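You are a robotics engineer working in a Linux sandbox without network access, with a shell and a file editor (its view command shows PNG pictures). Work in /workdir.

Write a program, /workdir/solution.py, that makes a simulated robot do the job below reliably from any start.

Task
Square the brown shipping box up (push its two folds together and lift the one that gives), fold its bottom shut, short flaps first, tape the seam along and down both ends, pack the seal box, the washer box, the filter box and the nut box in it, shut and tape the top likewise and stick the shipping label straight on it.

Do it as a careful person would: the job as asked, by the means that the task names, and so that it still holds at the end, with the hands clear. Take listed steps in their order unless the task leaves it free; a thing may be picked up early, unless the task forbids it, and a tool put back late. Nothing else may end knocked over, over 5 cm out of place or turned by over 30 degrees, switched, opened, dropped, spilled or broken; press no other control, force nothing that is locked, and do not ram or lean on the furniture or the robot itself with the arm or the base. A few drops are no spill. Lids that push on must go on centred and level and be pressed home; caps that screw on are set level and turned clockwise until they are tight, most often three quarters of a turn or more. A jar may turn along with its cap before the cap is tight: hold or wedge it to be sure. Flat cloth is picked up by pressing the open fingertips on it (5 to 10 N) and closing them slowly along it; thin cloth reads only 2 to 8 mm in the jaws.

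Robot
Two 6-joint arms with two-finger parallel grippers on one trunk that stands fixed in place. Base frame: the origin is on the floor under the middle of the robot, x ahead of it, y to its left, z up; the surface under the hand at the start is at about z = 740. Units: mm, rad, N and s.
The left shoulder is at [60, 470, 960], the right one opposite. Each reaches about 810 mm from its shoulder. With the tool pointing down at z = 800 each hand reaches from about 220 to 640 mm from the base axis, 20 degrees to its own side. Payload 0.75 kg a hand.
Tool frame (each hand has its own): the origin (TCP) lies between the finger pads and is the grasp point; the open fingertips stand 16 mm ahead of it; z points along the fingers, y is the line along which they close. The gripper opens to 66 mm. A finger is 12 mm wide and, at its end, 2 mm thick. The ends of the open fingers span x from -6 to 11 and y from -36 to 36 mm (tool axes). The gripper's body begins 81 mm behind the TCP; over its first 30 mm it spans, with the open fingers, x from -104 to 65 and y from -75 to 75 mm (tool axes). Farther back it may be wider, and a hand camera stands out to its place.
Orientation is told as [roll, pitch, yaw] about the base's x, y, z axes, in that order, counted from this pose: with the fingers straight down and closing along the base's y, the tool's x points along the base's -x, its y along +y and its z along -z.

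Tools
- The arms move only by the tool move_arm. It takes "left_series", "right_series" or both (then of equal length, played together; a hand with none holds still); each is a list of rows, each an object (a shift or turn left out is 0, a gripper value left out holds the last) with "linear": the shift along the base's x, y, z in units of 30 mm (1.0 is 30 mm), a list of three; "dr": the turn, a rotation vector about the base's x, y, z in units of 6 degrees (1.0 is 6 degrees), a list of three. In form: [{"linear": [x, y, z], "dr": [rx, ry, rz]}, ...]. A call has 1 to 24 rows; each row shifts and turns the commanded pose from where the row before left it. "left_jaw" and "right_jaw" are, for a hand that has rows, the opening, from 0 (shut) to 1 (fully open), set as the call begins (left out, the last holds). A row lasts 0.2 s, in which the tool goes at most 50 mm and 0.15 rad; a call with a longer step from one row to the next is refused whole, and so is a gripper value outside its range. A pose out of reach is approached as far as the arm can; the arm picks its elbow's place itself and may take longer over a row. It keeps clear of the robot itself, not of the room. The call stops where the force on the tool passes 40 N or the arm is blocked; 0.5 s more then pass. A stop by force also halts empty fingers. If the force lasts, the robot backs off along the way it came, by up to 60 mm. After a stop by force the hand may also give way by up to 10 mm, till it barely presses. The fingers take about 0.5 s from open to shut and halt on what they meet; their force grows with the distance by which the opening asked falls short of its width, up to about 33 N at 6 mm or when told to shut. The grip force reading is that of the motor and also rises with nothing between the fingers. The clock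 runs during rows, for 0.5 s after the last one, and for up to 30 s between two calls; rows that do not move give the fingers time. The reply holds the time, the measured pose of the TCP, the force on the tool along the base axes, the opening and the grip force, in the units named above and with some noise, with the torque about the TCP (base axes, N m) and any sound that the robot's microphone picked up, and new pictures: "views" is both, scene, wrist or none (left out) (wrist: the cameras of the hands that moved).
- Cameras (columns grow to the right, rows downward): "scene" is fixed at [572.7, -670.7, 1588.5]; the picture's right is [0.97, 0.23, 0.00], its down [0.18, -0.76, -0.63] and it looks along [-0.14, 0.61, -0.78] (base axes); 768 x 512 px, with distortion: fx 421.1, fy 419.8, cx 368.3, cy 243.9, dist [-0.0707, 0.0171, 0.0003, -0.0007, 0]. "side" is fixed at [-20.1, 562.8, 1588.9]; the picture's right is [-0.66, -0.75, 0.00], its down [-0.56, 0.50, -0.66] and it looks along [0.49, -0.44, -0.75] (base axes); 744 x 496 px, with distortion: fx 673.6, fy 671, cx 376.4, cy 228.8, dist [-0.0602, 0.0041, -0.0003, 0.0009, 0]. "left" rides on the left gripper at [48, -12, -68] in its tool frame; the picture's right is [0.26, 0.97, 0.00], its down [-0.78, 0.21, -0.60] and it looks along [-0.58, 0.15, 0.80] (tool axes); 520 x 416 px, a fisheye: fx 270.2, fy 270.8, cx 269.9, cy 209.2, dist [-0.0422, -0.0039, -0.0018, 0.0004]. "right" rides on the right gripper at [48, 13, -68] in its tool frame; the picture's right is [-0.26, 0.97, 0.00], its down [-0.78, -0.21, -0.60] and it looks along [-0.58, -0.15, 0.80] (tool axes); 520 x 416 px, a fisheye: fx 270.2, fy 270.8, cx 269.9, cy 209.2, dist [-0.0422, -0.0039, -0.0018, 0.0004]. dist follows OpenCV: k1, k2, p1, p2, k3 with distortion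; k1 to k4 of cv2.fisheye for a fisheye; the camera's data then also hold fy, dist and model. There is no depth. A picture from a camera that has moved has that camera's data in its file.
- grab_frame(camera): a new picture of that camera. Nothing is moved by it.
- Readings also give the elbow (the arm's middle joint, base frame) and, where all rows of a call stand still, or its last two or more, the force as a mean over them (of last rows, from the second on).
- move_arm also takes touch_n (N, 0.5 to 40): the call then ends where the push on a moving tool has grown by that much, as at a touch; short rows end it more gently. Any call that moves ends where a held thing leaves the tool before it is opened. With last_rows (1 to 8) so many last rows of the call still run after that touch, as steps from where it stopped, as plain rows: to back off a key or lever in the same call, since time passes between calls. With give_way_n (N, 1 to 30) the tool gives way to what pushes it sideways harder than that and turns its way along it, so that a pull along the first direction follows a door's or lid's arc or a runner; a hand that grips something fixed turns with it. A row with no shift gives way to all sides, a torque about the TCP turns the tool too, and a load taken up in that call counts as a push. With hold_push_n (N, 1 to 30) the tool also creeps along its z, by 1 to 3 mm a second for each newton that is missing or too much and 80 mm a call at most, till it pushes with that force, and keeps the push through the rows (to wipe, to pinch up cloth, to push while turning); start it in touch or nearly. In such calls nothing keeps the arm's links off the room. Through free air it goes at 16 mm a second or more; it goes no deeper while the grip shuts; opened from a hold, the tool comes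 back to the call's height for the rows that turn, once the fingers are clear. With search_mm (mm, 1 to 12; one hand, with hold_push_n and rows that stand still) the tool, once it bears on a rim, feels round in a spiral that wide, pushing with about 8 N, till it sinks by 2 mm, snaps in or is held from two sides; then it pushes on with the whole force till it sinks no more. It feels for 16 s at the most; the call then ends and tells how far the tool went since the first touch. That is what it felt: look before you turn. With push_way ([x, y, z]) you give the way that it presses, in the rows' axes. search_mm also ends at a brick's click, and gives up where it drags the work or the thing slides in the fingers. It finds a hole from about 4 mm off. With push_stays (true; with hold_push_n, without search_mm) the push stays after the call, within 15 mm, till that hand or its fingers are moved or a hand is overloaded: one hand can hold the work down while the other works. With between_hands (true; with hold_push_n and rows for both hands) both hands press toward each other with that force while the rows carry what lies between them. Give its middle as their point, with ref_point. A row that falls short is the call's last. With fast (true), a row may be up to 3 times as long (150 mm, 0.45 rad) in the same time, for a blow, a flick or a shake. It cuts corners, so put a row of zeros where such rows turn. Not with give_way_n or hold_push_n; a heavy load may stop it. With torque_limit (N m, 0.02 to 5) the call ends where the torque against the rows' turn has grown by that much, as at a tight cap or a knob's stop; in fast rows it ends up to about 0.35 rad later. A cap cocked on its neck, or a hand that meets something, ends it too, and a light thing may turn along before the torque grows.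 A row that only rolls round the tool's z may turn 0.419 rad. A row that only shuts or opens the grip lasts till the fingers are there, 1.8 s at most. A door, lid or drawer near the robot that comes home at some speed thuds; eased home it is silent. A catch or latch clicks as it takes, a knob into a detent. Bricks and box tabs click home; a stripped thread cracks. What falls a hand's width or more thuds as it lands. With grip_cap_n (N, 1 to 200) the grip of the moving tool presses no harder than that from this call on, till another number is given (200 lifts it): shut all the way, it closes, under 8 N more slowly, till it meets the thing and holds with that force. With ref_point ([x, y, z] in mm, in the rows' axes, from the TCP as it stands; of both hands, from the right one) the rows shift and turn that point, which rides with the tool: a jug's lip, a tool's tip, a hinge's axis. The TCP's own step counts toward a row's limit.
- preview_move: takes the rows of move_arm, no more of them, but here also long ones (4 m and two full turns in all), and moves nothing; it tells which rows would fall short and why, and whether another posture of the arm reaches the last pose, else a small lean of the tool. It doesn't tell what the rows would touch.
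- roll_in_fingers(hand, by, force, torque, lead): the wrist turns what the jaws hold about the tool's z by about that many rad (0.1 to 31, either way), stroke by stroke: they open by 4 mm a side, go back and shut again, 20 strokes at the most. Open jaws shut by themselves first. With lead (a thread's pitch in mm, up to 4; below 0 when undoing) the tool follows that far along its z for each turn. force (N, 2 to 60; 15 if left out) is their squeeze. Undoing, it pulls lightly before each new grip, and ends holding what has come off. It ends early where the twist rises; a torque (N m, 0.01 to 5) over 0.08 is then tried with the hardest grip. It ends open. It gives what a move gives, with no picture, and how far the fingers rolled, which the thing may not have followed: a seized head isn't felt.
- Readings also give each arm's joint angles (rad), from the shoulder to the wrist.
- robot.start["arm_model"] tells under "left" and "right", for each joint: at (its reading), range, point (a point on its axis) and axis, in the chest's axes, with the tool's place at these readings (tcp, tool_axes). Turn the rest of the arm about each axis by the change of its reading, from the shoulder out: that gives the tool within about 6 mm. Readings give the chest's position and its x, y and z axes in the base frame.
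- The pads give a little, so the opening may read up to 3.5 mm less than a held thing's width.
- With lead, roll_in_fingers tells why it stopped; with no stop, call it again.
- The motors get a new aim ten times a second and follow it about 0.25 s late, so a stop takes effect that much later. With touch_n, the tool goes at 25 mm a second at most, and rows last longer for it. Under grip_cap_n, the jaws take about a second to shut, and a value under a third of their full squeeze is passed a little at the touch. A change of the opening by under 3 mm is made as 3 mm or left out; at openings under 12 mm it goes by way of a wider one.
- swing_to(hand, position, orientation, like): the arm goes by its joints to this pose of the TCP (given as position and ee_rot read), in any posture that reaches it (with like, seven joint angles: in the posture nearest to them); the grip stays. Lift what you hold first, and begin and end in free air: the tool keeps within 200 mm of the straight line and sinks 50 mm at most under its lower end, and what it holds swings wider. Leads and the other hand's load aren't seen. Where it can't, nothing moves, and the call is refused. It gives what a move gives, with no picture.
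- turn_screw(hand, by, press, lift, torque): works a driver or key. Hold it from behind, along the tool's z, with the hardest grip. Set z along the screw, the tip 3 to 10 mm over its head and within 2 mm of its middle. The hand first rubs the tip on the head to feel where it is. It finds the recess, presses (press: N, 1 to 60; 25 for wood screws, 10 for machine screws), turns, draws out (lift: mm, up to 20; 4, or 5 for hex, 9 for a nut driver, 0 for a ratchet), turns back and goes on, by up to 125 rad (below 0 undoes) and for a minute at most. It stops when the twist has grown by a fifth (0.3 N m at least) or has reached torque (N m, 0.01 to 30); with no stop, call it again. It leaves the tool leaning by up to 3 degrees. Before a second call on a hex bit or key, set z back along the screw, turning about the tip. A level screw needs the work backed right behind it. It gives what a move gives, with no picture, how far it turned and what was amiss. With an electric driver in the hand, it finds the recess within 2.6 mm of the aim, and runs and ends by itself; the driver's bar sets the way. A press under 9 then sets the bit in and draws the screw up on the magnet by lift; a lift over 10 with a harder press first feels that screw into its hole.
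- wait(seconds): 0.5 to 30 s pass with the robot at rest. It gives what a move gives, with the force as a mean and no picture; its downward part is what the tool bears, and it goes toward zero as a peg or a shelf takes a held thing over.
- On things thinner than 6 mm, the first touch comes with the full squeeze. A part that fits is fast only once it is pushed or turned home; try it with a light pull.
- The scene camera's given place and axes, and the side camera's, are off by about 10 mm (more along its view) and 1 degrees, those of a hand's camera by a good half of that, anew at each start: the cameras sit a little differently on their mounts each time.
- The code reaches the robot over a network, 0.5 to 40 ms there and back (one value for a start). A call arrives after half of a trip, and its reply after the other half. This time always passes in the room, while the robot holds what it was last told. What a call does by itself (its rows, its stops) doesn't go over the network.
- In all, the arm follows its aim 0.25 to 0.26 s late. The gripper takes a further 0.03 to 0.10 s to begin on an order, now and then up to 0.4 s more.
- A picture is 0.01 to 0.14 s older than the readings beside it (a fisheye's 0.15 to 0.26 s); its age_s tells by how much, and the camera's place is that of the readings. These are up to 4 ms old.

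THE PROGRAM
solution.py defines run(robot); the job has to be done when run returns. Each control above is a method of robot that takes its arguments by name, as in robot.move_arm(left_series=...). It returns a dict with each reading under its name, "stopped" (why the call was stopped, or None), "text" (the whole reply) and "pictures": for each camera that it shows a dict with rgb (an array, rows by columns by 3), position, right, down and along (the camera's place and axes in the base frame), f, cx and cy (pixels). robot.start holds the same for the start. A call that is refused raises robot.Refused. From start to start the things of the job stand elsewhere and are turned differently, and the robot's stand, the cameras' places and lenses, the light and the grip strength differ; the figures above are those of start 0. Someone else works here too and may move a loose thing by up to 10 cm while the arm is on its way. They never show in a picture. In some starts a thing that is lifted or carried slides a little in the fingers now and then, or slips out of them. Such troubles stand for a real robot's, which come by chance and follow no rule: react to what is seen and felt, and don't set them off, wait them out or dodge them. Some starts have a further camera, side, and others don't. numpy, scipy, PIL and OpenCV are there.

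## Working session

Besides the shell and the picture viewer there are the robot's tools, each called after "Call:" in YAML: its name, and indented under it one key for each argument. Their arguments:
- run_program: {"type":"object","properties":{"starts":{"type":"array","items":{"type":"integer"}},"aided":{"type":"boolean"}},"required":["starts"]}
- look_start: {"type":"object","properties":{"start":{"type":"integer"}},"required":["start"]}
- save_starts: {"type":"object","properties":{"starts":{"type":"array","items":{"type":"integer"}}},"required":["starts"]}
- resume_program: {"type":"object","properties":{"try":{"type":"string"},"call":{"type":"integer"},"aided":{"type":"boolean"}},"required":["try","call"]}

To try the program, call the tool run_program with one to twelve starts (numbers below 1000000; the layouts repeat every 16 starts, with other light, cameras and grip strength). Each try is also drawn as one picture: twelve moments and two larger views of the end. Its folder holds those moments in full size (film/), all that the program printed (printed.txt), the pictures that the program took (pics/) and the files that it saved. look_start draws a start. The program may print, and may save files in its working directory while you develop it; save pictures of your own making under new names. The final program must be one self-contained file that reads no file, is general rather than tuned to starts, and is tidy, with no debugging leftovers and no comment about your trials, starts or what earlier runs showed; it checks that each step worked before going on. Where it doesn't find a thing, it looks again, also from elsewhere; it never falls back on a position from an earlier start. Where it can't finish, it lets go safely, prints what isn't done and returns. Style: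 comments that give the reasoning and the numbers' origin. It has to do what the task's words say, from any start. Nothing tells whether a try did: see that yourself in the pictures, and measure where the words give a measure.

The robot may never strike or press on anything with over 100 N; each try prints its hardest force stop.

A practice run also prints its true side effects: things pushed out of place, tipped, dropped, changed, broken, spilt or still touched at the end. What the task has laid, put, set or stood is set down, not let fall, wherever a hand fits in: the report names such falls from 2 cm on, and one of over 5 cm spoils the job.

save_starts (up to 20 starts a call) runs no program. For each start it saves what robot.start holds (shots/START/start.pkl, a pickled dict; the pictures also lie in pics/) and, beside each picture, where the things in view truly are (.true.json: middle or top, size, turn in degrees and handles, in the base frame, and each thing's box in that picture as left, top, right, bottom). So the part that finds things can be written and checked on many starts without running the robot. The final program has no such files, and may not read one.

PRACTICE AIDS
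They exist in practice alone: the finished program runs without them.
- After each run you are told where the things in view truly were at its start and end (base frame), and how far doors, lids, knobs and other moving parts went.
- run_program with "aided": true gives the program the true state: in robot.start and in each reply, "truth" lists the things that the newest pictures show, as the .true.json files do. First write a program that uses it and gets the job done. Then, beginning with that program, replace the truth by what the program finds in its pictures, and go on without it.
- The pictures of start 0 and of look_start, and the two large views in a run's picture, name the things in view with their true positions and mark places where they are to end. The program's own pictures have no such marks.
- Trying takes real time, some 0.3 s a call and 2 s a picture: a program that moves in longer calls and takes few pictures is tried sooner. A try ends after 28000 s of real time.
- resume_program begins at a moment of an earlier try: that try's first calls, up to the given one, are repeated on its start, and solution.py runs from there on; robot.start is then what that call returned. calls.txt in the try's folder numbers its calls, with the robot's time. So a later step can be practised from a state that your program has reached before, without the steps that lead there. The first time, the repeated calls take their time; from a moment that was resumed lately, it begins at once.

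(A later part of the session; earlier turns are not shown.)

```bash
cd /workdir; cat src/vision.py; cat src/seeing.py; cat src/shapes.py
```

```text
from geo import *

CORNERS = np.array([(x, y, z) for x in (-1, 1) for y in (-1, 1) for z in (-1, 1)], float)


def ramp(value, low, high):
    return np.clip((value - low) / (high - low), 0, 1)


def sample(image, uv):
    uv = uv.astype(np.float32)
    return cv2.remap(image, uv[..., 0], uv[..., 1], cv2.INTER_LINEAR)


class View(Camera):
    """A picture with the colour measures that tell the things apart."""

    def __init__(self, pic, slack, cast=(0.0, 0.0)):
        super().__init__(pic)
        self.pic = pic
        self.slack = np.repeat([slack[0], np.radians(slack[1])], 3)
        self.image = cv2.GaussianBlur(self.rgb.astype(np.float32), (0, 0), 0.8)
        r, g, b = np.moveaxis(np.log(self.image + 6), -1, 0)
        self.red, self.blue = r - g - cast[0], b - g - cast[1]
        self.light = self.image.max(-1)
        self.known = np.maximum(ramp(self.light, 40, 75), ramp(np.abs(r - b), 0.15, 0.3) * ramp(self.light, 12, 25))

    def showing(self, rgb, slack):
        return View(dict(self.pic, rgb=rgb), slack)

    def cardboard(self):
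        return ramp(self.red - self.blue, 0.18, 0.32) * ramp(self.red, -0.02, 0.06) * ramp(self.red, 0.75, 0.55)

    def warm(self):
        """The orange tape and the gun's red."""
        return ramp(self.red - self.blue, 0.68, 0.85)

    def coloured(self, hue):
        """Strong colour of a hue, which is given as the logarithms of red and of blue over green."""
        along = (self.red * hue[0] + self.blue * hue[1]) / (hue @ hue)
        across = np.abs(self.red * hue[1] - self.blue * hue[0]) / (hue @ hue)
        return ramp(along, 0.4, 0.55) * ramp(across / np.maximum(along, 0.1), 0.5, 0.35)

    def white(self):
        return ramp(np.abs(self.red - 0.03), 0.15, 0.09) * ramp(np.abs(self.blue + 0.07), 0.22, 0.15) * ramp(self.light, 90, 135)

    def table(self):
        return ramp(self.red, -0.05, -0.1) * ramp(self.blue, 0.1, 0.03) * self.known


class Slabs:
    """Cuboids, for any number of hypotheses at once: middles (n, k, 3), axes (n, k, 3, 3), half sizes (k, 3)."""

    def __init__(self, p, R, half):
        self.p, self.R, self.half = p, R, np.asarray(half, float)

    def moved(self, p, R):
        return Slabs(p[:, None] + np.einsum('nij,nkj->nki', R, self.p), R[:, None] @ self.R, self.half)

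    def points(self, index, local):
        return self.p[:, index] + np.einsum('nmij,mj->nmi', self.R[:, index], local)

    def cast(self, eye, rays):
        """Distance along each ray to the first cuboid, and the normal of the face met."""
        o = np.einsum('kij,ki->kj', self.R[0], eye - self.p[0])[:, None]
        d = rays @ self.R[0] + 1e-9
        a, b = (-self.half[:, None] - o) / d, (self.half[:, None] - o) / d
        enter = np.minimum(a, b)
        t = enter.max(-1)
        t[(t > np.maximum(a, b).min(-1)) | (t < 0)] = 1e6
        k, n = t.argmin(0), np.arange(len(rays))
        return t[k, n], self.R[0][k, :, enter[k, n].argmax(-1)]

    def outline(self, eye, spacing, margin):
        """Points of the edges that show from `eye`: cuboid, place in it, outward direction, and whether the edge
        stands against the background."""
        index, local, along = [], [], []
        for k, half in enumerate(self.half):
            o = (eye - self.p[0, k]) @ self.R[0, k]
            for i, j, l in ((0, 1, 2), (1, 2, 0), (2, 0, 1)):
                n = int(2 * half[i] / spacing)
                for a, b in ((1, 1), (1, -1), (-1, 1), (-1, -1)):
                    if n and (a * o[j] > half[j]) != (b * o[l] > half[l]):
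                        q = np.empty((n, 3))
                        q[:, i], q[:, j], q[:, l] = (2 * np.arange(n) + 1 - n) / n * half[i], a * half[j], b * half[l]
                        index += [k] * n
                        local.append(q)
                        along += [self.R[0, k, :, i]] * n
        index, local = np.array(index), np.vstack(local)
        ray = self.points(index, local)[0] - eye
        far = np.linalg.norm(ray, axis=1)
        ray /= far[:, None]
        out = np.cross(ray, along)
        out *= (np.sign((out * (eye - self.p[0, index])).sum(1)) / (np.linalg.norm(out, axis=1) + 1e-9))[:, None]
        near, inner = self.cast(eye, ray - out * (0.3 / far)[:, None])
        beyond, outer = self.cast(eye, ray + out * np.maximum(margin, 4.0 / far)[:, None])
        rim = beyond > 1e5
        step = (beyond > far + 12) | (np.abs((inner * outer).sum(1)) < 0.8)
        keep = (near > far - 3) & (beyond > far - 12) & (rim | step)
        return index[keep], local[keep], out[keep], rim[keep]


class Wire(Slabs):
    """Edges of one rigid thing given point by point: places, directions along the edge, and directions out of it."""

    def __init__(self, p, R, local, along, out):
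        self.p, self.R, self.local, self.along, self.out = p[:, None], R[:, None], local, along, out

    def outline(self, eye, spacing, margin):
        index = np.zeros(len(self.local), int)
        out = np.cross(self.points(index, self.local)[0] - eye, self.along @ self.R[0, 0].T)
        out *= (np.sign((out * (self.out @ self.R[0, 0].T)).sum(1)) / np.linalg.norm(out, axis=1))[:, None]
        return index, self.local, out, index == 0


def strokes(lines, spacing):
    """Points, directions and outward directions of (start, end, outward) lines, as Wire takes them."""
    rows = []
    for start, end, out in lines:
        start, end = vec(*start), vec(*end)
        n = max(1, int(np.linalg.norm(end - start) / spacing))
        rows += [(start + (end - start) * (i + 0.5) / n, unit(end - start), out) for i in range(n)]
    return np.array(rows, float).transpose(1, 0, 2)


def find_edges(view, paint, uv, normal, rim, reach):
    """Along each normal, the offset of the likeliest edge and how far to trust it."""
    steps = np.arange(-reach - 4, reach + 5)
    line = uv[:, None] + steps[:, None] * normal[:, None]
    colour, inside, known = sample(view.image, line), sample(paint, line), sample(view.known, line)
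    change = np.linalg.norm(colour[:, 2:] - colour[:, :-2], axis=-1) / (np.linalg.norm(colour[:, 1:-1], axis=-1) + 30)
    before = np.maximum(inside[:, :-8], inside[:, 2:-6])
    after, seen = np.minimum(inside[:, 8:], inside[:, 6:-2]), np.maximum(known[:, 8:], known[:, 6:-2])
    gate = np.where(rim[:, None], before * (1 - after) * seen, 0.5 * inside[:, :-8] * inside[:, 8:])
    peak = (change[:, 3:-3] >= change[:, 2:-4]) & (change[:, 3:-3] >= change[:, 4:-2])
    trust = gate * ramp(change[:, 3:-3], 0.03, 0.12) * peak
    best = (trust * np.exp(-(steps[4:-4] / reach) ** 2)).argmax(1)
    n = np.arange(len(uv))
    a, b, c = (change[n, best + k] for k in (2, 3, 4))
    return best - reach + np.clip(0.5 * (a - c) / (a - 2 * b + c - 1e-9), -0.5, 0.5), trust[n, best], known[:, reach + 4]


def corrected(pose, error):
    return Pose(pose.p + error[:3], from_rotvec(error[3:]) @ pose.R)


class Fit:
    """Fits a shape's edges to pictures by damped least squares. The cameras' places are let go as well, within
    their slack. `spread` says how far each value may lie from `guess`; 0 holds it."""

    def __init__(self, views, paints, shape, guess, spread, start=None, reaches=(16, 10, 6, 4, 3), spacing=10.0):
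        guess, spread = np.array(guess, float), np.array(spread, float)
        free = np.flatnonzero(spread)
        self.x = np.array(guess if start is None else start, float)
        self.errors = np.zeros((len(views), 6))
        prior = np.concatenate([spread[free]] + [view.slack for view in views]) ** -2.0
        for reach in reaches:
            for _ in range(2):
                J, r, w, self.support = self._linearise(views, paints, shape, free, reach, spacing)
                off = np.r_[(self.x - guess)[free], self.errors.ravel()]
                step = np.zeros(len(prior))
                for scale in (0.6, 0.35, 0.2):
                    # Neighbouring points err together, so each counts as if it were good to 2 pixels only.
                    weight = w / 4 / (1 + ((r - J @ step) / max(0.8, scale * reach)) ** 2) ** 2
                    H = J.T @ (J * weight[:, None]) + np.diag(prior)
                    step = np.linalg.solve(H, J.T @ (weight * r) - prior * off)
                self.x[free] += step[:len(free)]
                self.errors += step[len(free):].reshape(-1, 6)
        self.information = H
        self.found = sum(good for good, _ in self.support)
        self.quality = self.found / (sum(expected for _, expected in self.support) + 5)
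        self.doubt = np.zeros(len(guess))
        self.doubt[free] = np.sqrt(np.diag(np.linalg.inv(H)))[:len(free)]
        self.poses = [corrected(view.pose, e) for view, e in zip(views, self.errors)]

    def _linearise(self, views, paints, shape, free, reach, spacing):
        trials = np.tile(self.x, (len(free) + 1, 1))
        trials[np.arange(1, len(trials)), free] += 0.01
        body = shape(trials)
        rows, offsets, weights, support = [], [], [], []
        self.marks = []  # dev
        for v, (view, paint) in enumerate(zip(views, paints)):
            pose = corrected(view.pose, self.errors[v])
            index, local, out, rim = body.outline(pose.p, spacing, 2 / view.f[0])
            points = body.points(index, local)
            uv = view.project(points[0], pose)
            slope = np.stack([view.project(points[0] + 0.01 * axis, pose) - uv for axis in np.eye(3)], -1) * 100
            tangent = np.einsum('mij,mj->mi', slope, np.cross(out, points[0] - pose.p))
            normal = tangent[:, ::-1] * [1, -1] / (np.linalg.norm(tangent, axis=1, keepdims=True) + 1e-9)
            pull = np.einsum('mi,mij->mj', normal, slope)
            sign = np.sign((pull * out).sum(1))[:, None]
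            normal, pull = normal * sign, pull * sign
            offset, trust, known = find_edges(view, paint, uv, normal, rim, reach)
            J = np.zeros((len(uv), len(free) + 6 * len(views)))
            J[:, :len(free)] = np.einsum('nmi,mi->mn', points[1:] - points[0], pull) * 100
            J[:, len(free) + 6 * v:][:, :6] = np.hstack([-pull, np.cross(pull, points[0] - pose.p)])
            rows.append(J)
            offsets.append(offset)
            weights.append(trust)
            good = (trust > 0.2) & (np.abs(offset) < 2)
            support.append((int((good & rim).sum()), int((rim & (good | (known > 0.7))).sum())))
            self.marks.append((uv, rim, good, trust))  # dev
        return np.vstack(rows), np.concatenate(offsets), np.concatenate(weights), support


def likeliest(views, paints, shape, guess, span):
    """Coarse search within `span` of the guess for the values that put most of the shape on its own colour."""
    maps = [cv2.GaussianBlur(paint - (1 - paint) * view.known, (0, 0), 3) for view, paint in zip(views, paints)]
    half = shape(np.array([guess], float)).half
    index = np.repeat(np.arange(len(half)), 9)
    local = (np.vstack([CORNERS, np.zeros(3)]) * 0.85 * half[:, None]).reshape(-1, 3)
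    random = np.random.default_rng(0)
    trials = guess + random.uniform(-1, 1, (1200, len(guess))) * span
    for scatter in (0.15, 0.07, 0.03, 0.0):
        points = shape(trials).points(index, local)
        score = sum(sample(evidence, view.project(points)).mean(1) for view, evidence in zip(views, maps))
        best = trials[np.argsort(-score)[:12]]
        trials = np.vstack([best, np.repeat(best, 25, 0) + random.normal(0, scatter, (300, len(guess))) * span])
    return best[0]


def locate(views, paints, shape, guesses, spread, span, enough=0.85, spacing=10.0):
    """Fits the shape as it is expected and, while too few of its edges are found, where a search puts it."""
    fits = []
    for search in (False, True):
        for guess in guesses:
            start = likeliest(views, paints, shape, np.array(guess, float), np.array(span)) if search else guess
            fits.append(Fit(views, paints, shape, start, spread, spacing=spacing))
            if fits[-1].quality >= enough:
                return fits[-1]
    return max(fits, key=lambda fit: fit.quality * fit.found)


def best_match(view, centre, reach, half, layers, parts, rate, yaws):
    """Lays a level rectangle of half sizes `half` everywhere within `reach` of the centre and at all the yaws.
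    The parts are regions in or around it, as functions of the place (-1 to 1), and `rate` scores the means of the
    picture's layers over them. Returns the highest score and its pose."""
    pitch = 3.0 if reach < 200 else 4.5
    x, y = np.meshgrid(*[np.arange(-reach - 80, reach + 80, pitch)] * 2)
    points = centre + np.stack([x, y, 0 * x], -1)
    plan = sample(layers.astype(np.float32), view.project(points))
    size = int(1.3 * np.hypot(*half) / pitch)
    kx, ky = np.meshgrid(*[pitch * np.arange(-size, size + 1)] * 2)
    best = (-1.0, None)
    for yaw in yaws:
        c, s = heading(yaw)[:2]
        masks = [part((c * kx + s * ky) / half[0], (c * ky - s * kx) / half[1]).astype(np.float32) for part in parts]
        score = rate(*[cv2.filter2D(plan, -1, mask / mask.sum()) for mask in masks])
        score[np.maximum(np.abs(x), np.abs(y)) > reach] = 0
        k = np.unravel_index(score.argmax(), score.shape)
        if score[k] > best[0]:
            best = (score[k], Pose(points[k], turn(Z, yaw)))
    return best


def inside(u, v):
    return np.maximum(np.abs(u), np.abs(v)) < 1


def border(u, v):
    return inside(u / 1.25, v / 1.25) & ~inside(u, v)
from scipy.optimize import least_squares
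from boxwork import *


def within_reach(hand, pose, spare=20.0):
    short = max(0, spare - joints_for(hand, pose)[1])
    return pose.shifted(short * unit(SHOULDER[hand] - pose @ vec(0, 0, -HAND)))


def vantage(hand, target, distance, azimuth, dip, roll=0.0):
    """The hand placed so that its camera has the target in the upper half of the picture, clear of the fingers."""
    R = hand_axes(azimuth, dip, roll)
    ray = R @ MOUNT[hand].R @ unit([0, -0.22, 1])
    return within_reach(hand, Pose(np.asarray(target, float) - distance * ray - R @ MOUNT[hand].p, R))


OPEN = {'left': 66, 'right': 66}
# Azimuth, dip and roll of the looks at the flat box that tell most about the joints' zero points.
CALIBRATION_LOOKS = {'left': ((-60, 55, -90), (-80, 55, 0), (-100, 65, 0), (-20, 55, 90)),
                     'right': ((20, 55, -90), (100, 65, 0), (80, 55, 45), (80, 55, 135))}
FLAT = 2.0
# Logarithms of red and of blue over green of brown board; what a camera shows beyond that is its colour cast.
CARDBOARD = vec(0.2, -0.36)


def lying_frame(values):
    return Pose(values[:3], turn(Z, values[3]))


def flat_middle(values):
    return lying_frame(values) @ vec(0, -INNER_W, 8)


def look_at(rig, hands, target, distance, dip, swing):
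    with suppress(Snag):
        rig.travel(**{h: vantage(h, target, distance, azimuth_of(target - SHOULDER[h]) - SIDE[h] * swing, min(dip, 88))
                      for h in hands}, jaws={h: 66 for h in hands})
    return rig.look(*hands)


def sight(rig, hands, target, examine, what, distance=370, dip=72):
    """Looks at the target from up to four places, until `examine` finds the thing in the pictures."""
    for swing, farther, steeper in ((18, 0, 0), (-8, 70, 8), (30, -20, -8), (5, 140, 14)):
        views = look_at(rig, hands, target, distance + farther, dip + steeper, swing)
        fit = examine(views)
        rig.seen(what, views, fit)
        if fit.quality > 0.7:
            return fit
    raise Trouble(what + ' was not found')


def find_flat_box(rig):
    def examine(views):
        paints = [view.cardboard() for view in views]
        start = likeliest(views, paints, lying_box, vec(450, 75, TABLE, 0, FLAT), vec(180, 260, 0, 45, 0))
        return Fit(views, paints, lying_box, start, [50, 50, 0, 20, 0], reaches=(30, 20, 12, 6, 4, 3))

    return sight(rig, HANDS, vec(440, 0, TABLE), examine, 'the flat box', 420).x


def fit_lying_box(views, guess):
    guesses = [np.r_[guess[:4], corner] for corner in (guess[4], 88, 48, FLAT, 68, 25, 130, 110)]
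    return locate(views, [view.cardboard() for view in views], lying_box, guesses, [30, 30, 0, 10, 15], [130, 130, 0, 35, 0])


def see_lying_box(rig, guess, hands=HANDS):
    return sight(rig, hands, flat_middle(guess), lambda views: fit_lying_box(views, guess), 'the lying box', 400).x


def find_table_edge(rig):
    """The x at which the table's green begins in front of the robot, with the hands over the table."""
    x, y = np.meshgrid(np.arange(120, 420, 3.0), np.arange(-220, 220, 10.0))
    points = np.stack([x, y, np.full_like(x, TABLE)], -1)
    green = np.max([sample(view.table(), view.project(points)) for view in rig.look(*HANDS)], 0)
    begins = cv2.blur(green, (5, 1)) > 0.6
    if begins.any(1).sum() < 8:
        raise Trouble('the table was not found')
    return np.percentile(x[0, begins.argmax(1)][begins.any(1)], 30)


GUN_MIDDLE = vec(-140, 50, 0)


def fit_gun(views, guess):
    """The gun lying on its mat: the fit, and the pose of its roller."""
    for view in views:
        # The mat is as dark as the fingers, but here they hide little.
        view.known = np.ones_like(view.known)
    middle, parts = guess @ Pose(GUN_MIDDLE), [(p - GUN_MIDDLE, yaw, half) for p, yaw, half in GUN]
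    fit = locate(views, [view.warm() for view in views], rigid(parts, middle), [np.zeros(6)], [30, 30, 1, 0, 0, 10],
                 [170, 200, 0, 0, 0, 50], enough=0.75)
    return fit, adjusted(middle, fit.x) @ Pose(-GUN_MIDDLE)


def see_gun(rig, guess, distance):
    fit = sight(rig, ['right'], guess @ GUN_MIDDLE, lambda views: fit_gun(views, guess)[0], 'the tape gun', distance, 78)
    return adjusted(guess @ Pose(GUN_MIDDLE), fit.x) @ Pose(-GUN_MIDDLE)


def calibrate(rig, flat):
    """The joints' zero points are off by a degree or two and the cameras by millimetres. The fingertips show how each
    camera sits, and the flat box, seen from eight sides, shows the joints' errors. Returns the box, or None if the
    looks disagree because it was moved meanwhile."""
    looks, pictures, tints = [], {h: [] for h in HANDS}, {h: [] for h in HANDS}
    for k in range(4):
        rig.travel(**{h: vantage(h, flat_middle(flat), 330, *CALIBRATION_LOOKS[h][k]) for h in HANDS}, jaws=OPEN)
        for hand, view in zip(HANDS, rig.look(*HANDS)):
            view.slack *= 3
            fit = Fit([view], [view.cardboard()], lying_box, flat, np.zeros(5), reaches=(30, 20, 12, 6, 4, 3))
            pictures[hand].append(view)
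            if fit.quality > 0.7:
                looks.append((hand, rig.pose(hand), rig.joints(hand), fit.poses[0], np.linalg.cholesky(fit.information).T))
                uv = view.project(flat_middle(flat) + 60 * CORNERS[None] * [1, 2, 0], fit.poses[0])
                tints[hand].append([np.median(sample(tint, uv)) for tint in (view.red, view.blue)])
    if min(sum(look[0] == h for look in looks) for h in HANDS) < 3:
        return None
    mounts = {}
    for hand, views in pictures.items():
        # In the mean of the pictures the fingers stay dark and everything behind them is grey.
        view = views[0].showing(np.mean([v.rgb for v in views], 0), (6.0, 0.6))
        view.pose = MOUNT[hand]
        fit = Fit([view], [ramp(view.light, 85, 55)], finger_edges(66), [0], [0], reaches=(30, 20, 12, 6, 3))
        mounts[hand] = fit.poses[0], np.linalg.cholesky(fit.information).T
    size = np.r_[np.tile(np.r_[np.radians([0.6, 0.4, 0.5, 1.5, 1.5, 2.5]), 5, 5, 5, np.radians([0.6] * 3)], 2), 30, 30, 5]

    def unpack(u):
        p = u * size
        return {'left': p[:12], 'right': p[12:24]}, flat + [p[24], p[25], 0, p[26], 0]

    def misfit(u):
        arms, box = unpack(u)
        back, rows = lying_frame(flat) @ lying_frame(box).inv(), []
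        for hand, pose, q, seen, weight in looks:
            eye = back @ nudged(hand, pose, q, arms[hand][:6]) @ corrected(mounts[hand][0], arms[hand][6:])
            rows.append(weight @ np.r_[eye.p - seen.p, rotvec(eye.R @ seen.R.T)])
        return np.concatenate(rows + [mounts[h][1] @ arms[h][6:] for h in HANDS] + [u])

    result = least_squares(misfit, np.zeros(27), loss='soft_l1', f_scale=2)
    arms, box = unpack(result.x)
    rig.note('calibration n %d chi %.2f' % (len(looks), np.sqrt(np.mean(result.fun ** 2))), *[np.degrees(arms[h][:6]) for h in HANDS])
    if np.sqrt(np.mean(result.fun ** 2)) > 2:
        return None
    for hand in HANDS:
        rig.offsets[hand] = rig.offsets[hand] + arms[hand][:6]
        rig.mount[hand] = corrected(mounts[hand][0], arms[hand][6:])
        rig.cast[hand] = np.median(tints[hand], 0) - CARDBOARD
    rig.slack = (1.5, 0.3)
    rig.anchor(*HANDS)
    return box


class Box:
    """The standing box: pose of its top's middle (x towards the right arm's end), corner angle, and the angles by
    which the flaps above (left, right, near, far) and below are folded inward."""

    def __init__(self, top, corner, flaps, under):
        self.top, self.corner, self.flaps, self.under = top, corner, np.array(flaps, float), under
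        self.left, self.right, self.near, self.far = self.flaps


def fit_box(views, box, states):
    paints, shape = [view.cardboard() for view in views], standing_box(box.top, box.under)
    guesses = [np.r_[np.zeros(6), box.corner, flaps] for flaps in states + (box.flaps,)]
    return locate(views, paints, shape, guesses, [20, 20, 1.5, 1, 1, 8, 4] + [25] * 4, [120, 120, 0, 0, 0, 35, 0] + [0] * 4)


def see_box(job, *states, hands=HANDS):
    """Measures the standing box. Its flaps stand as they did before, or about as in one of the states."""
    rig, box = job.rig, job.box
    rig.rise(box.top.p[2] + 115, *hands)
    x = sight(rig, hands, box.top.p, lambda views: fit_box(views, box, states), 'the box').x
    top = adjusted(box.top, x)
    job.box = Box(level(top.p, azimuth_of(top.R[:, 0])), x[6], x[7:], box.under)
    rig.note('   top', job.box.top.p, azimuth_of(top.R[:, 0]))
    return job.box
from vision import *

TABLE = 740.0
# The box: half sizes inside and over the walls, flap length and board thickness (mm).
INNER_L, INNER_W, HALF_L, HALF_W, HALF_H, FLAP, BOARD = 110.0, 75.0, 113.5, 78.5, 52.75, 76.0, 3.5
# Half lengths of walls and flaps, and half heights to the creases: the two ends first, then the two sides.
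WALL_HALF, FLAP_HALF, CREASE = vec(75, 75, 110, 110), vec(72.35, 72.35, 107.35, 107.35), vec(47, 47, 51, 51)


def turns(axis, degrees):
    return Rotation.from_rotvec(np.radians(degrees)[:, None] * axis).as_matrix()


def box_slabs(corner, up, down):
    """Walls and flaps (left, right, near, far) about the box's middle, for corner angles and flap angles."""
    n = len(corner)
    c, s, o = np.cos(np.radians(corner)), np.sin(np.radians(corner)), np.zeros(n)
    across, end, x, y = np.column_stack([-c, s, o]), np.column_stack([s, c, o]), np.tile(X, (n, 1)), np.tile(Y, (n, 1))
    out, along = np.stack([-end, end, -y, y], 1), np.stack([across, across, x, x], 1)
    middle = np.stack([-INNER_L * x, INNER_L * x, -INNER_W * across, INNER_W * across], 1) + BOARD / 2 * out
    p, R = [middle], [np.stack([along, out, np.broadcast_to(Z, out.shape)], -1)]
    for way, angles in ((Z, up), (-Z, down)):
        c, s = np.cos(np.radians(angles))[..., None], np.sin(np.radians(angles))[..., None]
        p.append(middle + CREASE[:, None] * way + FLAP / 2 * (c * way - s * out))
        R.append(np.stack([along, c * out + s * way, c * way - s * out], -1))
    flaps = [(h, BOARD / 2, FLAP / 2) for h in FLAP_HALF]
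    return Slabs(np.hstack(p), np.concatenate(R, 1), [(h, BOARD / 2, k) for h, k in zip(WALL_HALF, CREASE)] + 2 * flaps)


LYING = np.column_stack([Y, Z, X])


def lying_box(v):
    """Values: x, y and z of the table under the middle of the wall that lies on it, yaw, corner angle."""
    n = len(v)
    body = box_slabs(v[:, 4], np.zeros((n, 4)), np.zeros((n, 4)))
    body.p = body.p - body.p[:, 2:3] + BOARD / 2 * Y
    return body.moved(v[:, :3], turns(Z, v[:, 3]) @ LYING)


def placed(body, pose, v):
    """The first six values shift and turn a body along and about the axes of `pose` (mm, degrees)."""
    return body.moved(pose @ v[:, :3], pose.R @ from_rotvec(np.radians(v[:, 3:6])))


def adjusted(pose, v):
    return pose @ Pose(v[:3], from_rotvec(np.radians(v[3:6])))


def standing_box(top, under):
    """Values: shift and turn of the top, corner angle, the four upper flaps' angles."""
    def shape(v):
        body = box_slabs(v[:, 6], v[:, 7:], np.full((len(v), 4), under))
        body.p = body.p - HALF_H * Z
        return placed(body, top, v)
    return shape


def rigid(parts, pose):
    """A thing made of (middle, turn about z, half sizes) cuboids."""
    middles, yaws, halves = (np.array(column, float) for column in zip(*parts))
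    return lambda v: placed(Slabs(middles[None], turns(Z, yaws)[None], halves), pose, v)


# The gun's axes: origin in the roller's middle, x away from the handle, y towards the roll, z along the axles.
# The handle is one cuboid; eight more, turned against each other, make up the round roll.
GUN = [((-228, 33.5, 0), 0, (60, 10.5, 16.5))] + [((-104.5, 60, 0), 22.5 * k, (53, 10.5, 24)) for k in range(8)]
TAPE_RUN = ((-33, 34, 0), -62, (38, 0.5, 24))


def finger_edges(width):
    """The open fingers' outline as their own camera sees it: the end, the pad's far edge and the back's near edge."""
    lines = []
    for s in (-1, 1):
        y = s * width / 2
        lines += [((-0.6, y, 16), (6.8, y, 16), Z), ((-2.3, y + s * 0.2, 14), (-17.3, y + s * 4.0, -29), -X),
                  ((8.2, y + s * 3.0, 14), (15.1, y + s * 16.5, -19), s * Y)]
    edges = strokes(lines, 1.5)
    return lambda v: Wire(np.zeros((len(v), 3)), np.tile(np.eye(3), (len(v), 1, 1)), *edges)
```

```bash
cd /workdir; cat tmp/lk.py; cat dev2.py; cat tmp/driver.py; cat build; for r in runs/106*; do echo $r; grep -h "^area" $r/log.txt | tr '\n' ' '; echo; done
```

```text
import sys
sys.path.insert(0,'/workdir')
from dev2 import *
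from tools import *
ims=[]
for a in sys.argv[1:]:
    run,n=a.split(':')[:2]; k=int(a.split(':')[2]) if a.count(':')>1 else None
    views,d=load_look(run,int(n))
    for i,v in enumerate(views):
        if k is None or k==i: ims.append(label(gamma(v.rgb,0.7),a))
save('/workdir/tmp/v.png',montage(ims,3))
from dev import *
from seeing import *
import json,time,traceback
def truth_of(rig): return getattr(rig,'truth',{})
class Spy:
    """passes calls on, keeps the newest truth and counts"""
    def __init__(self,robot): self._r=robot; self.start=robot.start; self.Refused=robot.Refused; self.n=0; self.T={}; self.last=robot.start
    def __getattr__(self,name):
        f=getattr(self._r,name)
        def call(**k):
            r=f(**k); self.n+=1
            if r.get('truth'): self.T.update(things(r)); self.now=things(r)
            if 'left_position' in r: self.last=r
            for l in r.get('text','').split('\n'):
                if l.startswith('heard') and not set(l[7:].split(', '))<={'rip','snap'} or 'slip' in l or 'left the' in l or 'leaves' in l: P('   HEARD',l[:120])
            return r
        return call
class LRig(Rig):
    nlook=0
    def play(self,paths,jaws=None,**o):
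        fr=[f for f in traceback.extract_stack() if '/src/' in f.filename and 'motion' not in f.filename or f.filename.endswith('built.py') and f.name not in dir(Rig)]
        at=(fr[-1].name,fr[-1].lineno) if fr else ''
        if traceback.extract_stack()[-2].name=='travel':
            for h,p in paths.items():
                z=[q.p[2] for q in p]; lo=min(self.aim[h].p[2],z[-1])
                if min(z)<lo-25 and min(z)<1000: P('   DIP',at,h,'%.0f under %.0f at'%(lo-min(z),lo),f0(p[int(np.argmin(z))].p))
        try: Rig.play(self,paths,jaws,**o)
        except Snag as e:
            P('   STOP',at,str(e)[:70],{h:f0(np.degrees(self.joints(h))) for h in paths}); raise
        short=[k[:40]+':'+str(v)[:60] for k,v in self.reply.items() if ' hand' in k]
        if short: P('   SHORT',at,short)
    def reach(self,*a,**k):
        try: Rig.reach(self,*a,**k)
        except Snag as e:
            if 'its place' in str(e): P('   SNAG reach',traceback.extract_stack()[-2].name,traceback.extract_stack()[-2].lineno)
            raise
    def gunlog(self,T,G):
        import exp3
        K=exp3.gun_pose(self); I=self.robot.T; side='bottom' if T.p[2]>880 else 'top'
        c,m=T.inv()@(self.aim['right']@G.inv()).p,T.inv()@(self.pose('right')@G.inv()).p; t=vec(0,0,0); dl=0; sh=vec(0,0)
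        if K is not None and 'front %s flap'%side in I and 'back %s flap'%side in I:
            a,b=vec(*I['front %s flap'%side]['centre']),vec(*I['back %s flap'%side]['centre']); yaw=(I['brown shipping box']['yaw']+32+45)%90-45-32
            B=level([*(a+b)[:2]/2,919.75 if side=='bottom' else 845.5],yaw); g=K.inv()@self.pose('right'); t=B.inv()@K.p; dl=np.degrees(np.arctan2(-g.R[2,2],g.R[0,2])); sh=(T.inv()@B.p)[:2]
        heard=''.join(l[7:] for l in self.reply['text'].split('\n') if l.startswith('heard')); tilt=0 if K is None else np.degrees(np.arctan2((T.R.T@K.R[:,0])[0],-K.R[2,0]))
        P('   tk c%-16s m%-16s t%-16s%1s box%s dl%.0f w%.1f tilt%.0f F%s %s'%(f0(c),f0(m),f0(t),'S' if 'snap' in self.reply['text'] else '',f0(sh),dl,self.width('right'),tilt,f0(T.R.T@self.force('right')),heard))
    def rolled(self,F):
        I=things(self.reply); b=I.get('brown shipping box')
        k=[k for k in ('front top flap','back top flap') if k in I]
        if not b or not k: return '?'
        w=I.get('back wall') if k[0][0]=='b' else b
        if not w: return '?'
        d=F.R.T@(vec(*I[k[0]]['centre'])-w['centre']); c=F.inv()@vec(*b['centre'])
        if os.environ.get('FILM'): self.robot.grab_frame(camera='scene')
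        return 'roll %.0f ctr %s F %s %s'%(np.degrees(np.arctan2(d[0],-d[2])),f0(c),f0(F.R.T@self.force('left')),f0(F.R.T@self.force('right')))
    def packed(self,T):
        I=self.robot.T; b=I['inside']; B=level([*b['top'][:2],T.p[2]],b['yaw']); B=B if B.R[0,0]*T.R[0,0]+B.R[1,0]*T.R[1,0]>0 else B@Pose(R=turn(Z,180))
        P('   in box',' '.join('%s %s y%.0f t%d'%(k[:3],f0(B.inv()@vec(*t['centre'])),(t['yaw']-azimuth_of(B.R[:,0])+45)%180-45,t['tilt']) for k,t in I.items() if k in('seal box','washer box','filter box','nut box','shipping label') and np.linalg.norm(vec(*t['centre'])-T.p)<150))
    def griplog(self,G):
        import exp3; self.track=[]
        P('   seen grip',f1(G.p),'delta %.1f'%np.degrees(np.arctan2(-G.R[2,2],G.R[0,2])),'twist %.1f'%np.degrees(np.arcsin(G.R[1,2]))); exp3.true_grip(self)
    def look(self,*hands):
        views=Rig.look(self,*hands); os.makedirs('looks',exist_ok=True); LRig.nlook+=1
        pickle.dump(dict(hands=hands,truth=dict(self.robot.T),t=self.reply['t'],tool={h:(self.pose(h).p,self.pose(h).R) for h in HANDS},
            views=[(dict({k:v for k,v in w.pic.items() if k!='rgb'},png=cv2.imencode('.png',w.rgb)[1]),w.pose.p,w.pose.R,self.slack,self.cast[h]) for h,w in zip(hands,views)]),open('looks/%03d.pk'%LRig.nlook,'wb'))
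        return views
    def seen(self,what,views,fit):
        P('  see#%d'%LRig.nlook,what,'q%.2f n%d'%(fit.quality,fit.found),f0(fit.x),'|',tstr(self.robot.now if hasattr(self.robot,'now') else {},what))
    def note(self,tag,*more):
        if more: return P(tag,*[f1(m) if isinstance(m,np.ndarray) and m.ndim==1 else ('%.1f'%m if isinstance(m,float) else m) for m in more])
        P(tag,' '.join('%s e%s F%s'%(h[0],f0(self.pose(h).p-self.aim[h].p),f0(self.force(h))) for h in HANDS),tstr(things(self.reply),'box'))
def tstr(T,what):
    if 'box' in what and not any(n in what for n in ('seal','washer','filter','nut')):
        b=T.get('brown shipping box',{}); w=T.get('left wall',{}).get('now') or (180-T['back wall']['now'] if 'back wall' in T else -1)
        return '%s y%s t%s c%.0f '%(f0(b.get('centre',[])),b.get('yaw'),b.get('tilt'),w)+' '.join('%s=%.0f'%(k[0]+k.split()[1][0],T[k]['now']) for k in sorted(T,key=lambda k:(k.split()+[''])[1]+k) if k.endswith('flap') and abs(T[k]['now'])>1.5)
    for k,t in T.items():
        if 'centre' in t and k.split()[-2:]==what.split()[-2:] or ('label' in what and 'label' in k): return '%s y%s t%s'%(f0(t['centre']),t['yaw'],t['tilt'])
    return ''
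def load_look(run,n):
    import glob
    d=pickle.load(open(glob.glob('/workdir/runs/%s/looks/%03d.pk'%(run if '_' in run else run+'*',n))[0],'rb')); views=[]
    for pic,p,R,slack,cast in d['views']:
        w=View(dict(pic,rgb=cv2.imdecode(pic['png'],1)),slack,cast); w.pose=Pose(p,R); views.append(w)
    return views,d
NAMES='survey square_box stand_up fold1 tape1 turn_over pack fold2 tape2 stick_label'.split()
def drive(robot,resume=None,until=None,steps=None):
    """resume: (run folder, step name)"""
    import main
    spy=Spy(robot); job=main.Job(LRig(spy)); steps=steps or list(zip(NAMES,[s for _,s in main.STEPS])); names=[n for n,_ in steps]
    first=0
    if resume:
        S=pickle.load(open('/workdir/runs/%s/ck_%s.pk'%resume,'rb')); job.__dict__.update(S['job']); job.rig.__dict__.update(S['rig']); first=names.index(resume[1]) if resume[1] in names else 0
    try:
        for name,s in steps[first:]+[('end',main.clear_hands)]:
            job.rig.wait(0.5)
            pickle.dump(dict(t=job.rig.reply['t'],job={k:v for k,v in job.__dict__.items() if k!='rig'},rig={k:v for k,v in job.rig.__dict__.items() if k not in('robot','reply','views')}),open('ck_%s.pk'%name,'wb'))
            P('=== %s t%.0f n%d'%(name,job.rig.reply['t'],spy.n))
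            if name==until: break
            s(job)
    except Trouble as e: P('TROUBLE',e)
    except Exception: P(traceback.format_exc()[-900:])
import sys
sys.path.insert(0,'/workdir')
from dev2 import *
def run(robot):
    drive(robot)
#!/usr/bin/env python3
"""joins src/*.py into one file without the practice logging"""
import re,sys
order='geo vision shapes motion boxwork seeing squaring closing taping turning goods packing labelling main'.split()
head=open('/workdir/src/head.txt').read(); parts=[]
for m in order:
    L=[l for l in open('/workdir/src/%s.py'%m).read().split('\n') if not re.match(r'(from|import) ',l)
       and not re.search(r'rig\.(note|seen|gunlog|griplog|packed)\(|# dev$',l)]
    parts.append('\n'.join(L).strip('\n'))
out=sys.argv[1] if len(sys.argv)>1 else '/workdir/built.py'
open(out,'w').write(head+'\n\n'+'\n\n\n'.join(parts)+'\n'); compile(open(out).read(),out,'exec'); print(out,len(open(out).readlines()),'lines')
runs/106_start208
area 7161.1 area 570.6 area 986.9 area 1637.4 
runs/106_start210
area 4938.7 area 991.3 area 1105.8 area 1686.9 
runs/106_start211
area 5172.5 area 890.7 area 1083.8 area 1838.7 
runs/106_start212
area 5242.2 area 833.9 area 932.5 area 1820.8 
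runs/106_start214
area 4956.8 area 853.3 area 966.1 area 1824.4 
runs/106_start215
area 5356.3 area 718.7 area 845.0 area 1557.8 
runs/106_start216
area 5386.5 area 817.6 area 1014.0 area 1802.7 
runs/106_start219
area 4718.5 area 950.0 area 992.5 area 1827.4 
runs/106_start220
area 2680.2 area 974.2 area 1148.4 area 1307.9 
runs/106_start221
area 5149.3 area 0.0 area 684.6 area 985.4 area 1595.4 
runs/106_start222
area 5778.2 area 889.9 area 943.9 area 1863.0 
runs/106_start223
area 5076.1 area 0.0 area 957.0 area 1106.1 area 37.5 area 1788.5 
```

```bash
cd /workdir; ./py tmp/lk.py 106_start220:32 106_start220:33 106_start220:35 106_start220:36 106_start219:35:0; for s in 221 223; do sed -n '/=== pack/,/=== fold2/p' runs/106_start$s/log.txt | cut -c1-200; done; grep -h "^tape \|STOP\|TROUBLE" runs/106_start223/log.txt
```

```text
=== pack t477 n310
splayed l e[-2 -10 8] F[2 -4 8] r e[1 3 6] F[1 3 6] [334 -44 792] y147.0 t90 c87 bb=90 fb=90 rb=90 bt=-90 ft=-89
  see#29 the box q0.88 n221 [1 -1 -1 0 -0 -0 87 -0 1 -46 -47] | [336 -44 792] y147.0 t90 c87 fb=90 rb=90 bt=-50 ft=-49
   top [380.4 20.6 844.6] -33.4
  see#30 the seal box q1.00 n55 [412 257 783 9] | [405 258 764] y9.0 t0
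  see#31 the seal box q1.00 n71 [411 257 782 9] | [405 258 764] y9.0 t0
holds 55.5 13.0
  see#32 the box q0.89 n118 [-0 -2 -0 0 -0 1 88 1 -0 -46 -47] | [335 -46 792] y147.0 t90 c87 bb=90 rb=90 bt=-48 ft=-49
   top [378.9 19.1 844.2] -32.6
in l e[-1 -0 -1] F[2 -1 1] r e[0 -1 -1] F[3 3 1] [335 -46 792] y147.0 t90 c87 bb=90 fb=90 lb=90 rb=90 ft=-49
  see#33 the box q0.85 n216 [0 -0 -1 0 -0 -0 87 -0 0 -46 -45] | [335 -46 792] y147.0 t90 c87 fb=90 rb=90 bt=-48 ft=-49
   top [378.9 19.0 843.7] -32.9
area 5149.3
   in box sea [21 -29 -80] y89 t5
  see#35 the washer box q1.00 n61 [398 354 786 6] | [391 356 766] y5.0 t0
  see#36 the washer box q1.00 n75 [397 355 786 5] | [391 356 766] y5.0 t0
holds 49.0 12.5
  see#37 the box q0.90 n125 [-0 0 -0 0 -0 0 88 0 -0 -46 -47] | [335 -46 792] y147.0 t90 c87 bb=90 bt=-48 ft=-49
   top [379.0 19.4 843.5] -32.7
   HEARD stopped in row 5 (left hand): the held thing left the tool; the commanded pose is now the measured one
   STOP ('set_down', 78) stopped in row 5 (left hand): the held thing left the tool; the comman {'left': '[26 -1 109 -10 62 27]'}
  see#38 the box q0.87 n219 [1 -1 -0 0 -0 -0 87 -0 0 -47 -49] | [335 -46 792] y147.0 t90 c87 fb=90 rb=90 bt=-48 ft=-49
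   top [379.5 18.2 843.5] -32.9
area 0.0
   in box sea [21 -29 -79] y89 t5
  see#40 the washer box q1.00 n60 [401 345 787 10] | [395 346 766] y10.0 t0
  see#41 the washer box q1.00 n75 [401 345 787 10] | [395 346 766] y10.0 t0
holds 49.0 12.7
  see#42 the box q0.87 n118 [-1 1 -0 0 -0 0 88 0 -0 -46 -48] | [335 -46 792] y147.0 t90 c87 bb=90 rb=90 bt=-48 ft=-49
   top [379.1 19.2 843.3] -32.7
in l e[2 -2 9] F[1 -2 13] r e[-2 -1 -5] F[-1 -0 -1] [335 -46 792] y147.0 t90 c87 bb=90 fb=90 lb=90 rb=90 bt=-48
  see#43 the box q0.87 n219 [1 -3 0 0 -0 -0 87 -0 0 -46 -49] | [335 -49 792] y147.0 t90 c87 fb=90 rb=90 bt=-48 ft=-48
   top [378.4 15.6 843.3] -32.7
area 684.6
   in box sea [20 -30 -79] y90 t5 was [-0 40 -77] y-1 t3
  see#45 the filter box q1.00 n64 [542 268 780 8] | [534 276 763] y7.0 t0
  see#46 the filter box q1.00 n48 [540 274 780 7] | [534 276 763] y7.0 t0
holds 44.5 12.4
  see#47 the box q0.89 n120 [-1 1 -0 0 -0 0 88 -0 -0 -46 -47] | [335 -49 792] y147.0 t90 c87 bb=90 lb=90 rb=90 bt=-48 ft=-48
   top [378.3 16.8 843.2] -32.6
in l e[0 0 -0] F[1 -2 1] r e[-1 -1 -3] F[2 3 1] [335 -49 792] y147.0 t90 c87 bb=90 fb=90 lb=90 rb=90 ft=-48
  see#48 the box q0.87 n219 [1 -1 0 0 -0 -0 87 -0 0 -48 -49] | [335 -49 792] y147.0 t90 c87 fb=90 rb=90 bt=-48 ft=-48
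   top [378.7 15.0 843.4] -32.7
area 985.4
   in box sea [23 -30 -79] y89 t5 was [-1 40 -77] y-1 t3 fil [-44 -32 -79] y90 t0
  see#50 the nut box q1.00 n65 [528 372 784 12] | [520 375 765] y11.0 t0
  see#51 the nut box q1.00 n77 [526 373 785 11] | [520 375 765] y11.0 t0
holds 51.3 12.0
  see#52 the box q0.93 n126 [-0 0 0 0 -0 0 88 -0 0 -48 -47] | [335 -49 792] y147.0 t90 c87 bb=90 bt=-48 ft=-48
   top [378.9 15.4 843.6] -32.7
in l e[1 1 -1] F[1 -1 3] r e[-1 -2 -1] F[2 3 1] [335 -49 792] y147.0 t90 c87 bb=90 fb=90 lb=90 rb=90 ft=-48
  see#53 the box q0.89 n226 [0 -0 0 0 -0 -0 87 -0 0 -48 -49] | [335 -49 792] y147.0 t90 c87 fb=90 rb=90 bt=-48 ft=-48
   top [379.0 14.8 843.6] -32.8
area 1595.4
   in box sea [23 -30 -80] y89 t5 was [-1 40 -78] y0 t3 fil [-44 -32 -80] y90 t1 nut [1 -25 -43] y90 t2
=== fold2 t699 n493
=== pack t491 n320
splayed l e[-3 -9 9] F[2 -4 7] r e[0 4 7] F[1 4 7] [346 -49 792] y148.0 t90 c88 bb=90 fb=90 rb=90 bt=-87 ft=-87
  see#30 the box q0.90 n216 [2 1 -1 0 0 -1 87 -1 2 -45 -45] | [349 -47 792] y147.0 t90 c88 fb=90 rb=90 bt=-48 ft=-48
   top [385.2 20.1 844.5] -32.7
  see#31 the seal box q1.00 n69 [612 314 782 -173] | [621 311 764] y-173.0 t0
  see#32 the seal box q1.00 n79 [615 314 781 -173] | [621 311 764] y-173.0 t0
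holds 55.8 13.1
  see#33 the box q0.90 n110 [-1 0 -0 0 -0 -0 87 1 1 -45 -47] | [349 -47 792] y147.0 t90 c88 bb=90 bt=-48 ft=-48
   top [384.8 21.0 844.2] -33.1
in l e[-1 3 -2] F[-2 1 1] r e[2 4 4] F[-2 -2 -2] [349 -47 792] y147.0 t90 c88 bb=90 fb=90 lb=90 rb=90 ft=-48
  see#34 the box q0.91 n220 [1 -0 -1 0 0 0 88 -0 2 -45 -45] | [349 -47 792] y147.0 t90 c88 fb=90 rb=90 bt=-48 ft=-48
   top [385.3 20.4 843.7] -32.8
area 5076.1
   in box sea [19 -26 -80] y90 t5
  see#36 the washer box q1.00 n77 [620 215 786 -179] | [629 211 766] y-178.0 t0
   SHORT ('pick_item', 56) ['left hand out of reach, approached as fa:row 9 (row 9: the arm is stretched; short by 20.0 mm and 0.0']
  see#37 the washer box q1.00 n82 [624 214 785 -178] | [629 211 766] y-178.0 t0
holds 49.3 13.4
  see#38 the box q0.88 n107 [-0 1 -0 0 -0 -0 87 0 1 -45 -46] | [349 -47 792] y147.0 t90 c88 bb=90 lb=90 bt=-48 ft=-48
   top [385.3 21.0 843.4] -33.1
   SHORT ('set_down', 78) ['left hand out of reach, approached as fa:row 4 (row 4: the arm is stretched; short by 21.0 mm and 0.0']
   STOP ('set_down', 79) stopped in row 5 (left hand): the arm was blocked (hand on something o {'left': '[53 40 71 -25 61 34]'}
in l e[1 -1 2] F[-9 5 1] r e[0 0 0] F[-1 -1 -1] [269 -116 792] y149.0 t90 c88 lb=90 bt=-50 ft=-48
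  see#39 the box q0.90 n171 [-31 -103 -0 0 -0 2 88 0 1 -46 -47] | [269 -116 792] y149.0 t90 c88 fb=90 lb=90 bt=-50 ft=-48
   top [303.0 -47.7 843.4] -31.0
area 0.0
   in box sea [19 -25 -79] y90 t5
  see#41 the box q0.91 n218 [1 -0 -0 0 -0 -0 87 -1 2 -45 -45] | [349 -43 792] y147.0 t90 c87 fb=90 rb=90 bt=-47 ft=-48
   top [385.5 24.4 843.3] -32.5
  see#42 the washer box q1.00 n80 [626 213 785 -179] | [634 209 766] y-179.0 t0
  see#43 the washer box q1.00 n82 [629 212 785 -178] | [634 209 766] y-179.0 t0
holds 49.0 13.8
  see#44 the box q0.90 n112 [-1 1 -0 0 -0 -0 87 -0 1 -45 -45] | [349 -43 792] y147.0 t90 c87 bb=90 lb=90 bt=-47 ft=-48
   top [385.6 25.5 843.1] -32.7
in l e[2 -1 7] F[2 -3 11] r e[1 4 -0] F[-1 1 0] [350 -43 792] y147.0 t90 c87 bb=90 fb=90 lb=90 rb=90 bt=-47
  see#45 the box q0.92 n222 [1 -2 0 0 0 1 88 -0 1 -45 -45] | [350 -45 792] y148.0 t90 c87 fb=90 rb=90 bt=-47 ft=-47
   top [385.5 23.0 843.1] -32.2
area 957.0
   in box sea [20 -32 -79] y92 t5 was [-3 41 -76] y0 t0
  see#47 the filter box q1.00 n67 [484 303 780 -176] | [491 300 763] y-176.0 t0
  see#48 the filter box q1.00 n65 [485 303 779 -176] | [491 300 763] y-176.0 t0
holds 44.5 14.3
  see#49 the box q0.87 n108 [-0 1 -0 0 -0 -0 87 0 1 -45 -45] | [350 -45 792] y148.0 t90 c87 bb=90 rb=90 bt=-47 ft=-47
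   top [385.7 23.8 843.1] -32.5
in l e[0 2 -1] F[1 -1 1] r e[-2 1 -2] F[3 4 1] [350 -45 792] y148.0 t90 c87 bb=90 fb=90 lb=90 rb=90 ft=-47
  see#50 the box q0.93 n220 [3 -1 0 0 -0 0 88 -0 3 -45 -45] | [352 -47 792] y148.0 t90 c87 fb=90 rb=90 bt=-47 ft=-47
   top [387.6 21.3 843.1] -32.2
area 1106.1
   in box sea [21 -33 -79] y92 t5 was [-5 42 -76] y0 t0 fil [-46 -28 -79] y90 t0
  see#52 the nut box q0.17 n9 [533 208 784 -180] | [499 200 765] y-172.0 t0
  see#53 the nut box q1.00 n61 [493 203 785 -172] | [499 200 765] y-172.0 t0
  see#54 the nut box q1.00 n75 [494 203 784 -172] | [499 200 765] y-172.0 t0
holds 51.0 12.1
  see#55 the box q0.85 n94 [-1 -15 -0 0 -0 -0 87 -0 3 -45 -47] | [342 -60 792] y147.0 t90 c87 bb=90 lb=90 rb=90 bt=-50 ft=-47
   top [378.6 9.1 842.8] -32.5
   HEARD heard: thud
   HEARD stopped in row 5 (left hand): the held thing left the tool; the commanded pose is now the measured one
   STOP ('set_down', 78) stopped in row 5 (left hand): the held thing left the tool; the comman {'left': '[36 25 72 -11 71 47]'}
  see#56 the box q0.91 n223 [-0 -1 0 0 -0 0 88 -1 3 -45 -47] | [342 -60 792] y147.0 t90 c87 fb=90 rb=90 bt=-50 ft=-47
   top [378.1 8.6 843.1] -32.2
area 37.5
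   in box sea [21 -33 -79] y93 t5 was [-6 42 -76] y1 t0 fil [-46 -29 -79] y91 t0
  see#58 the nut box q0.23 n10 [529 205 784 -180] | [504 190 765] y-160.0 t0
  see#59 the nut box q1.00 n61 [497 192 784 -160] | [504 190 765] y-160.0 t0
  see#60 the nut box q1.00 n80 [498 192 783 -160] | [504 190 765] y-160.0 t0
holds 51.0 12.2
  see#61 the box q0.87 n108 [-0 0 -0 0 -0 -0 87 -0 3 -45 -48] | [342 -60 792] y147.0 t90 c87 bb=90 lb=90 rb=90 bt=-50 ft=-47
   top [378.0 8.8 843.0] -32.5
in l e[1 -1 5] F[-4 6 7] r e[-1 -1 -0] F[2 2 -0] [342 -60 792] y147.0 t90 c87 bb=90 fb=90 lb=90 rb=90 ft=-47
  see#62 the box q0.88 n221 [0 -0 0 0 0 0 88 -1 3 -45 -47] | [342 -60 792] y147.0 t90 c87 fb=90 rb=90 bt=-50 ft=-47
   top [378.0 8.4 843.0] -32.3
area 1788.5
   in box sea [20 -33 -79] y95 t5 was [-6 42 -76] y1 t0 fil [-46 -29 -79] y91 t0 nut [-0 -29 -42] y91 t2
=== fold2 t794 n573
tape ########### ##### #####
   STOP ('set_down', 79) stopped in row 5 (left hand): the arm was blocked (hand on something o {'left': '[53 40 71 -25 61 34]'}
   STOP ('set_down', 78) stopped in row 5 (left hand): the held thing left the tool; the comman {'left': '[36 25 72 -11 71 47]'}
tape ########### ##### #####
```

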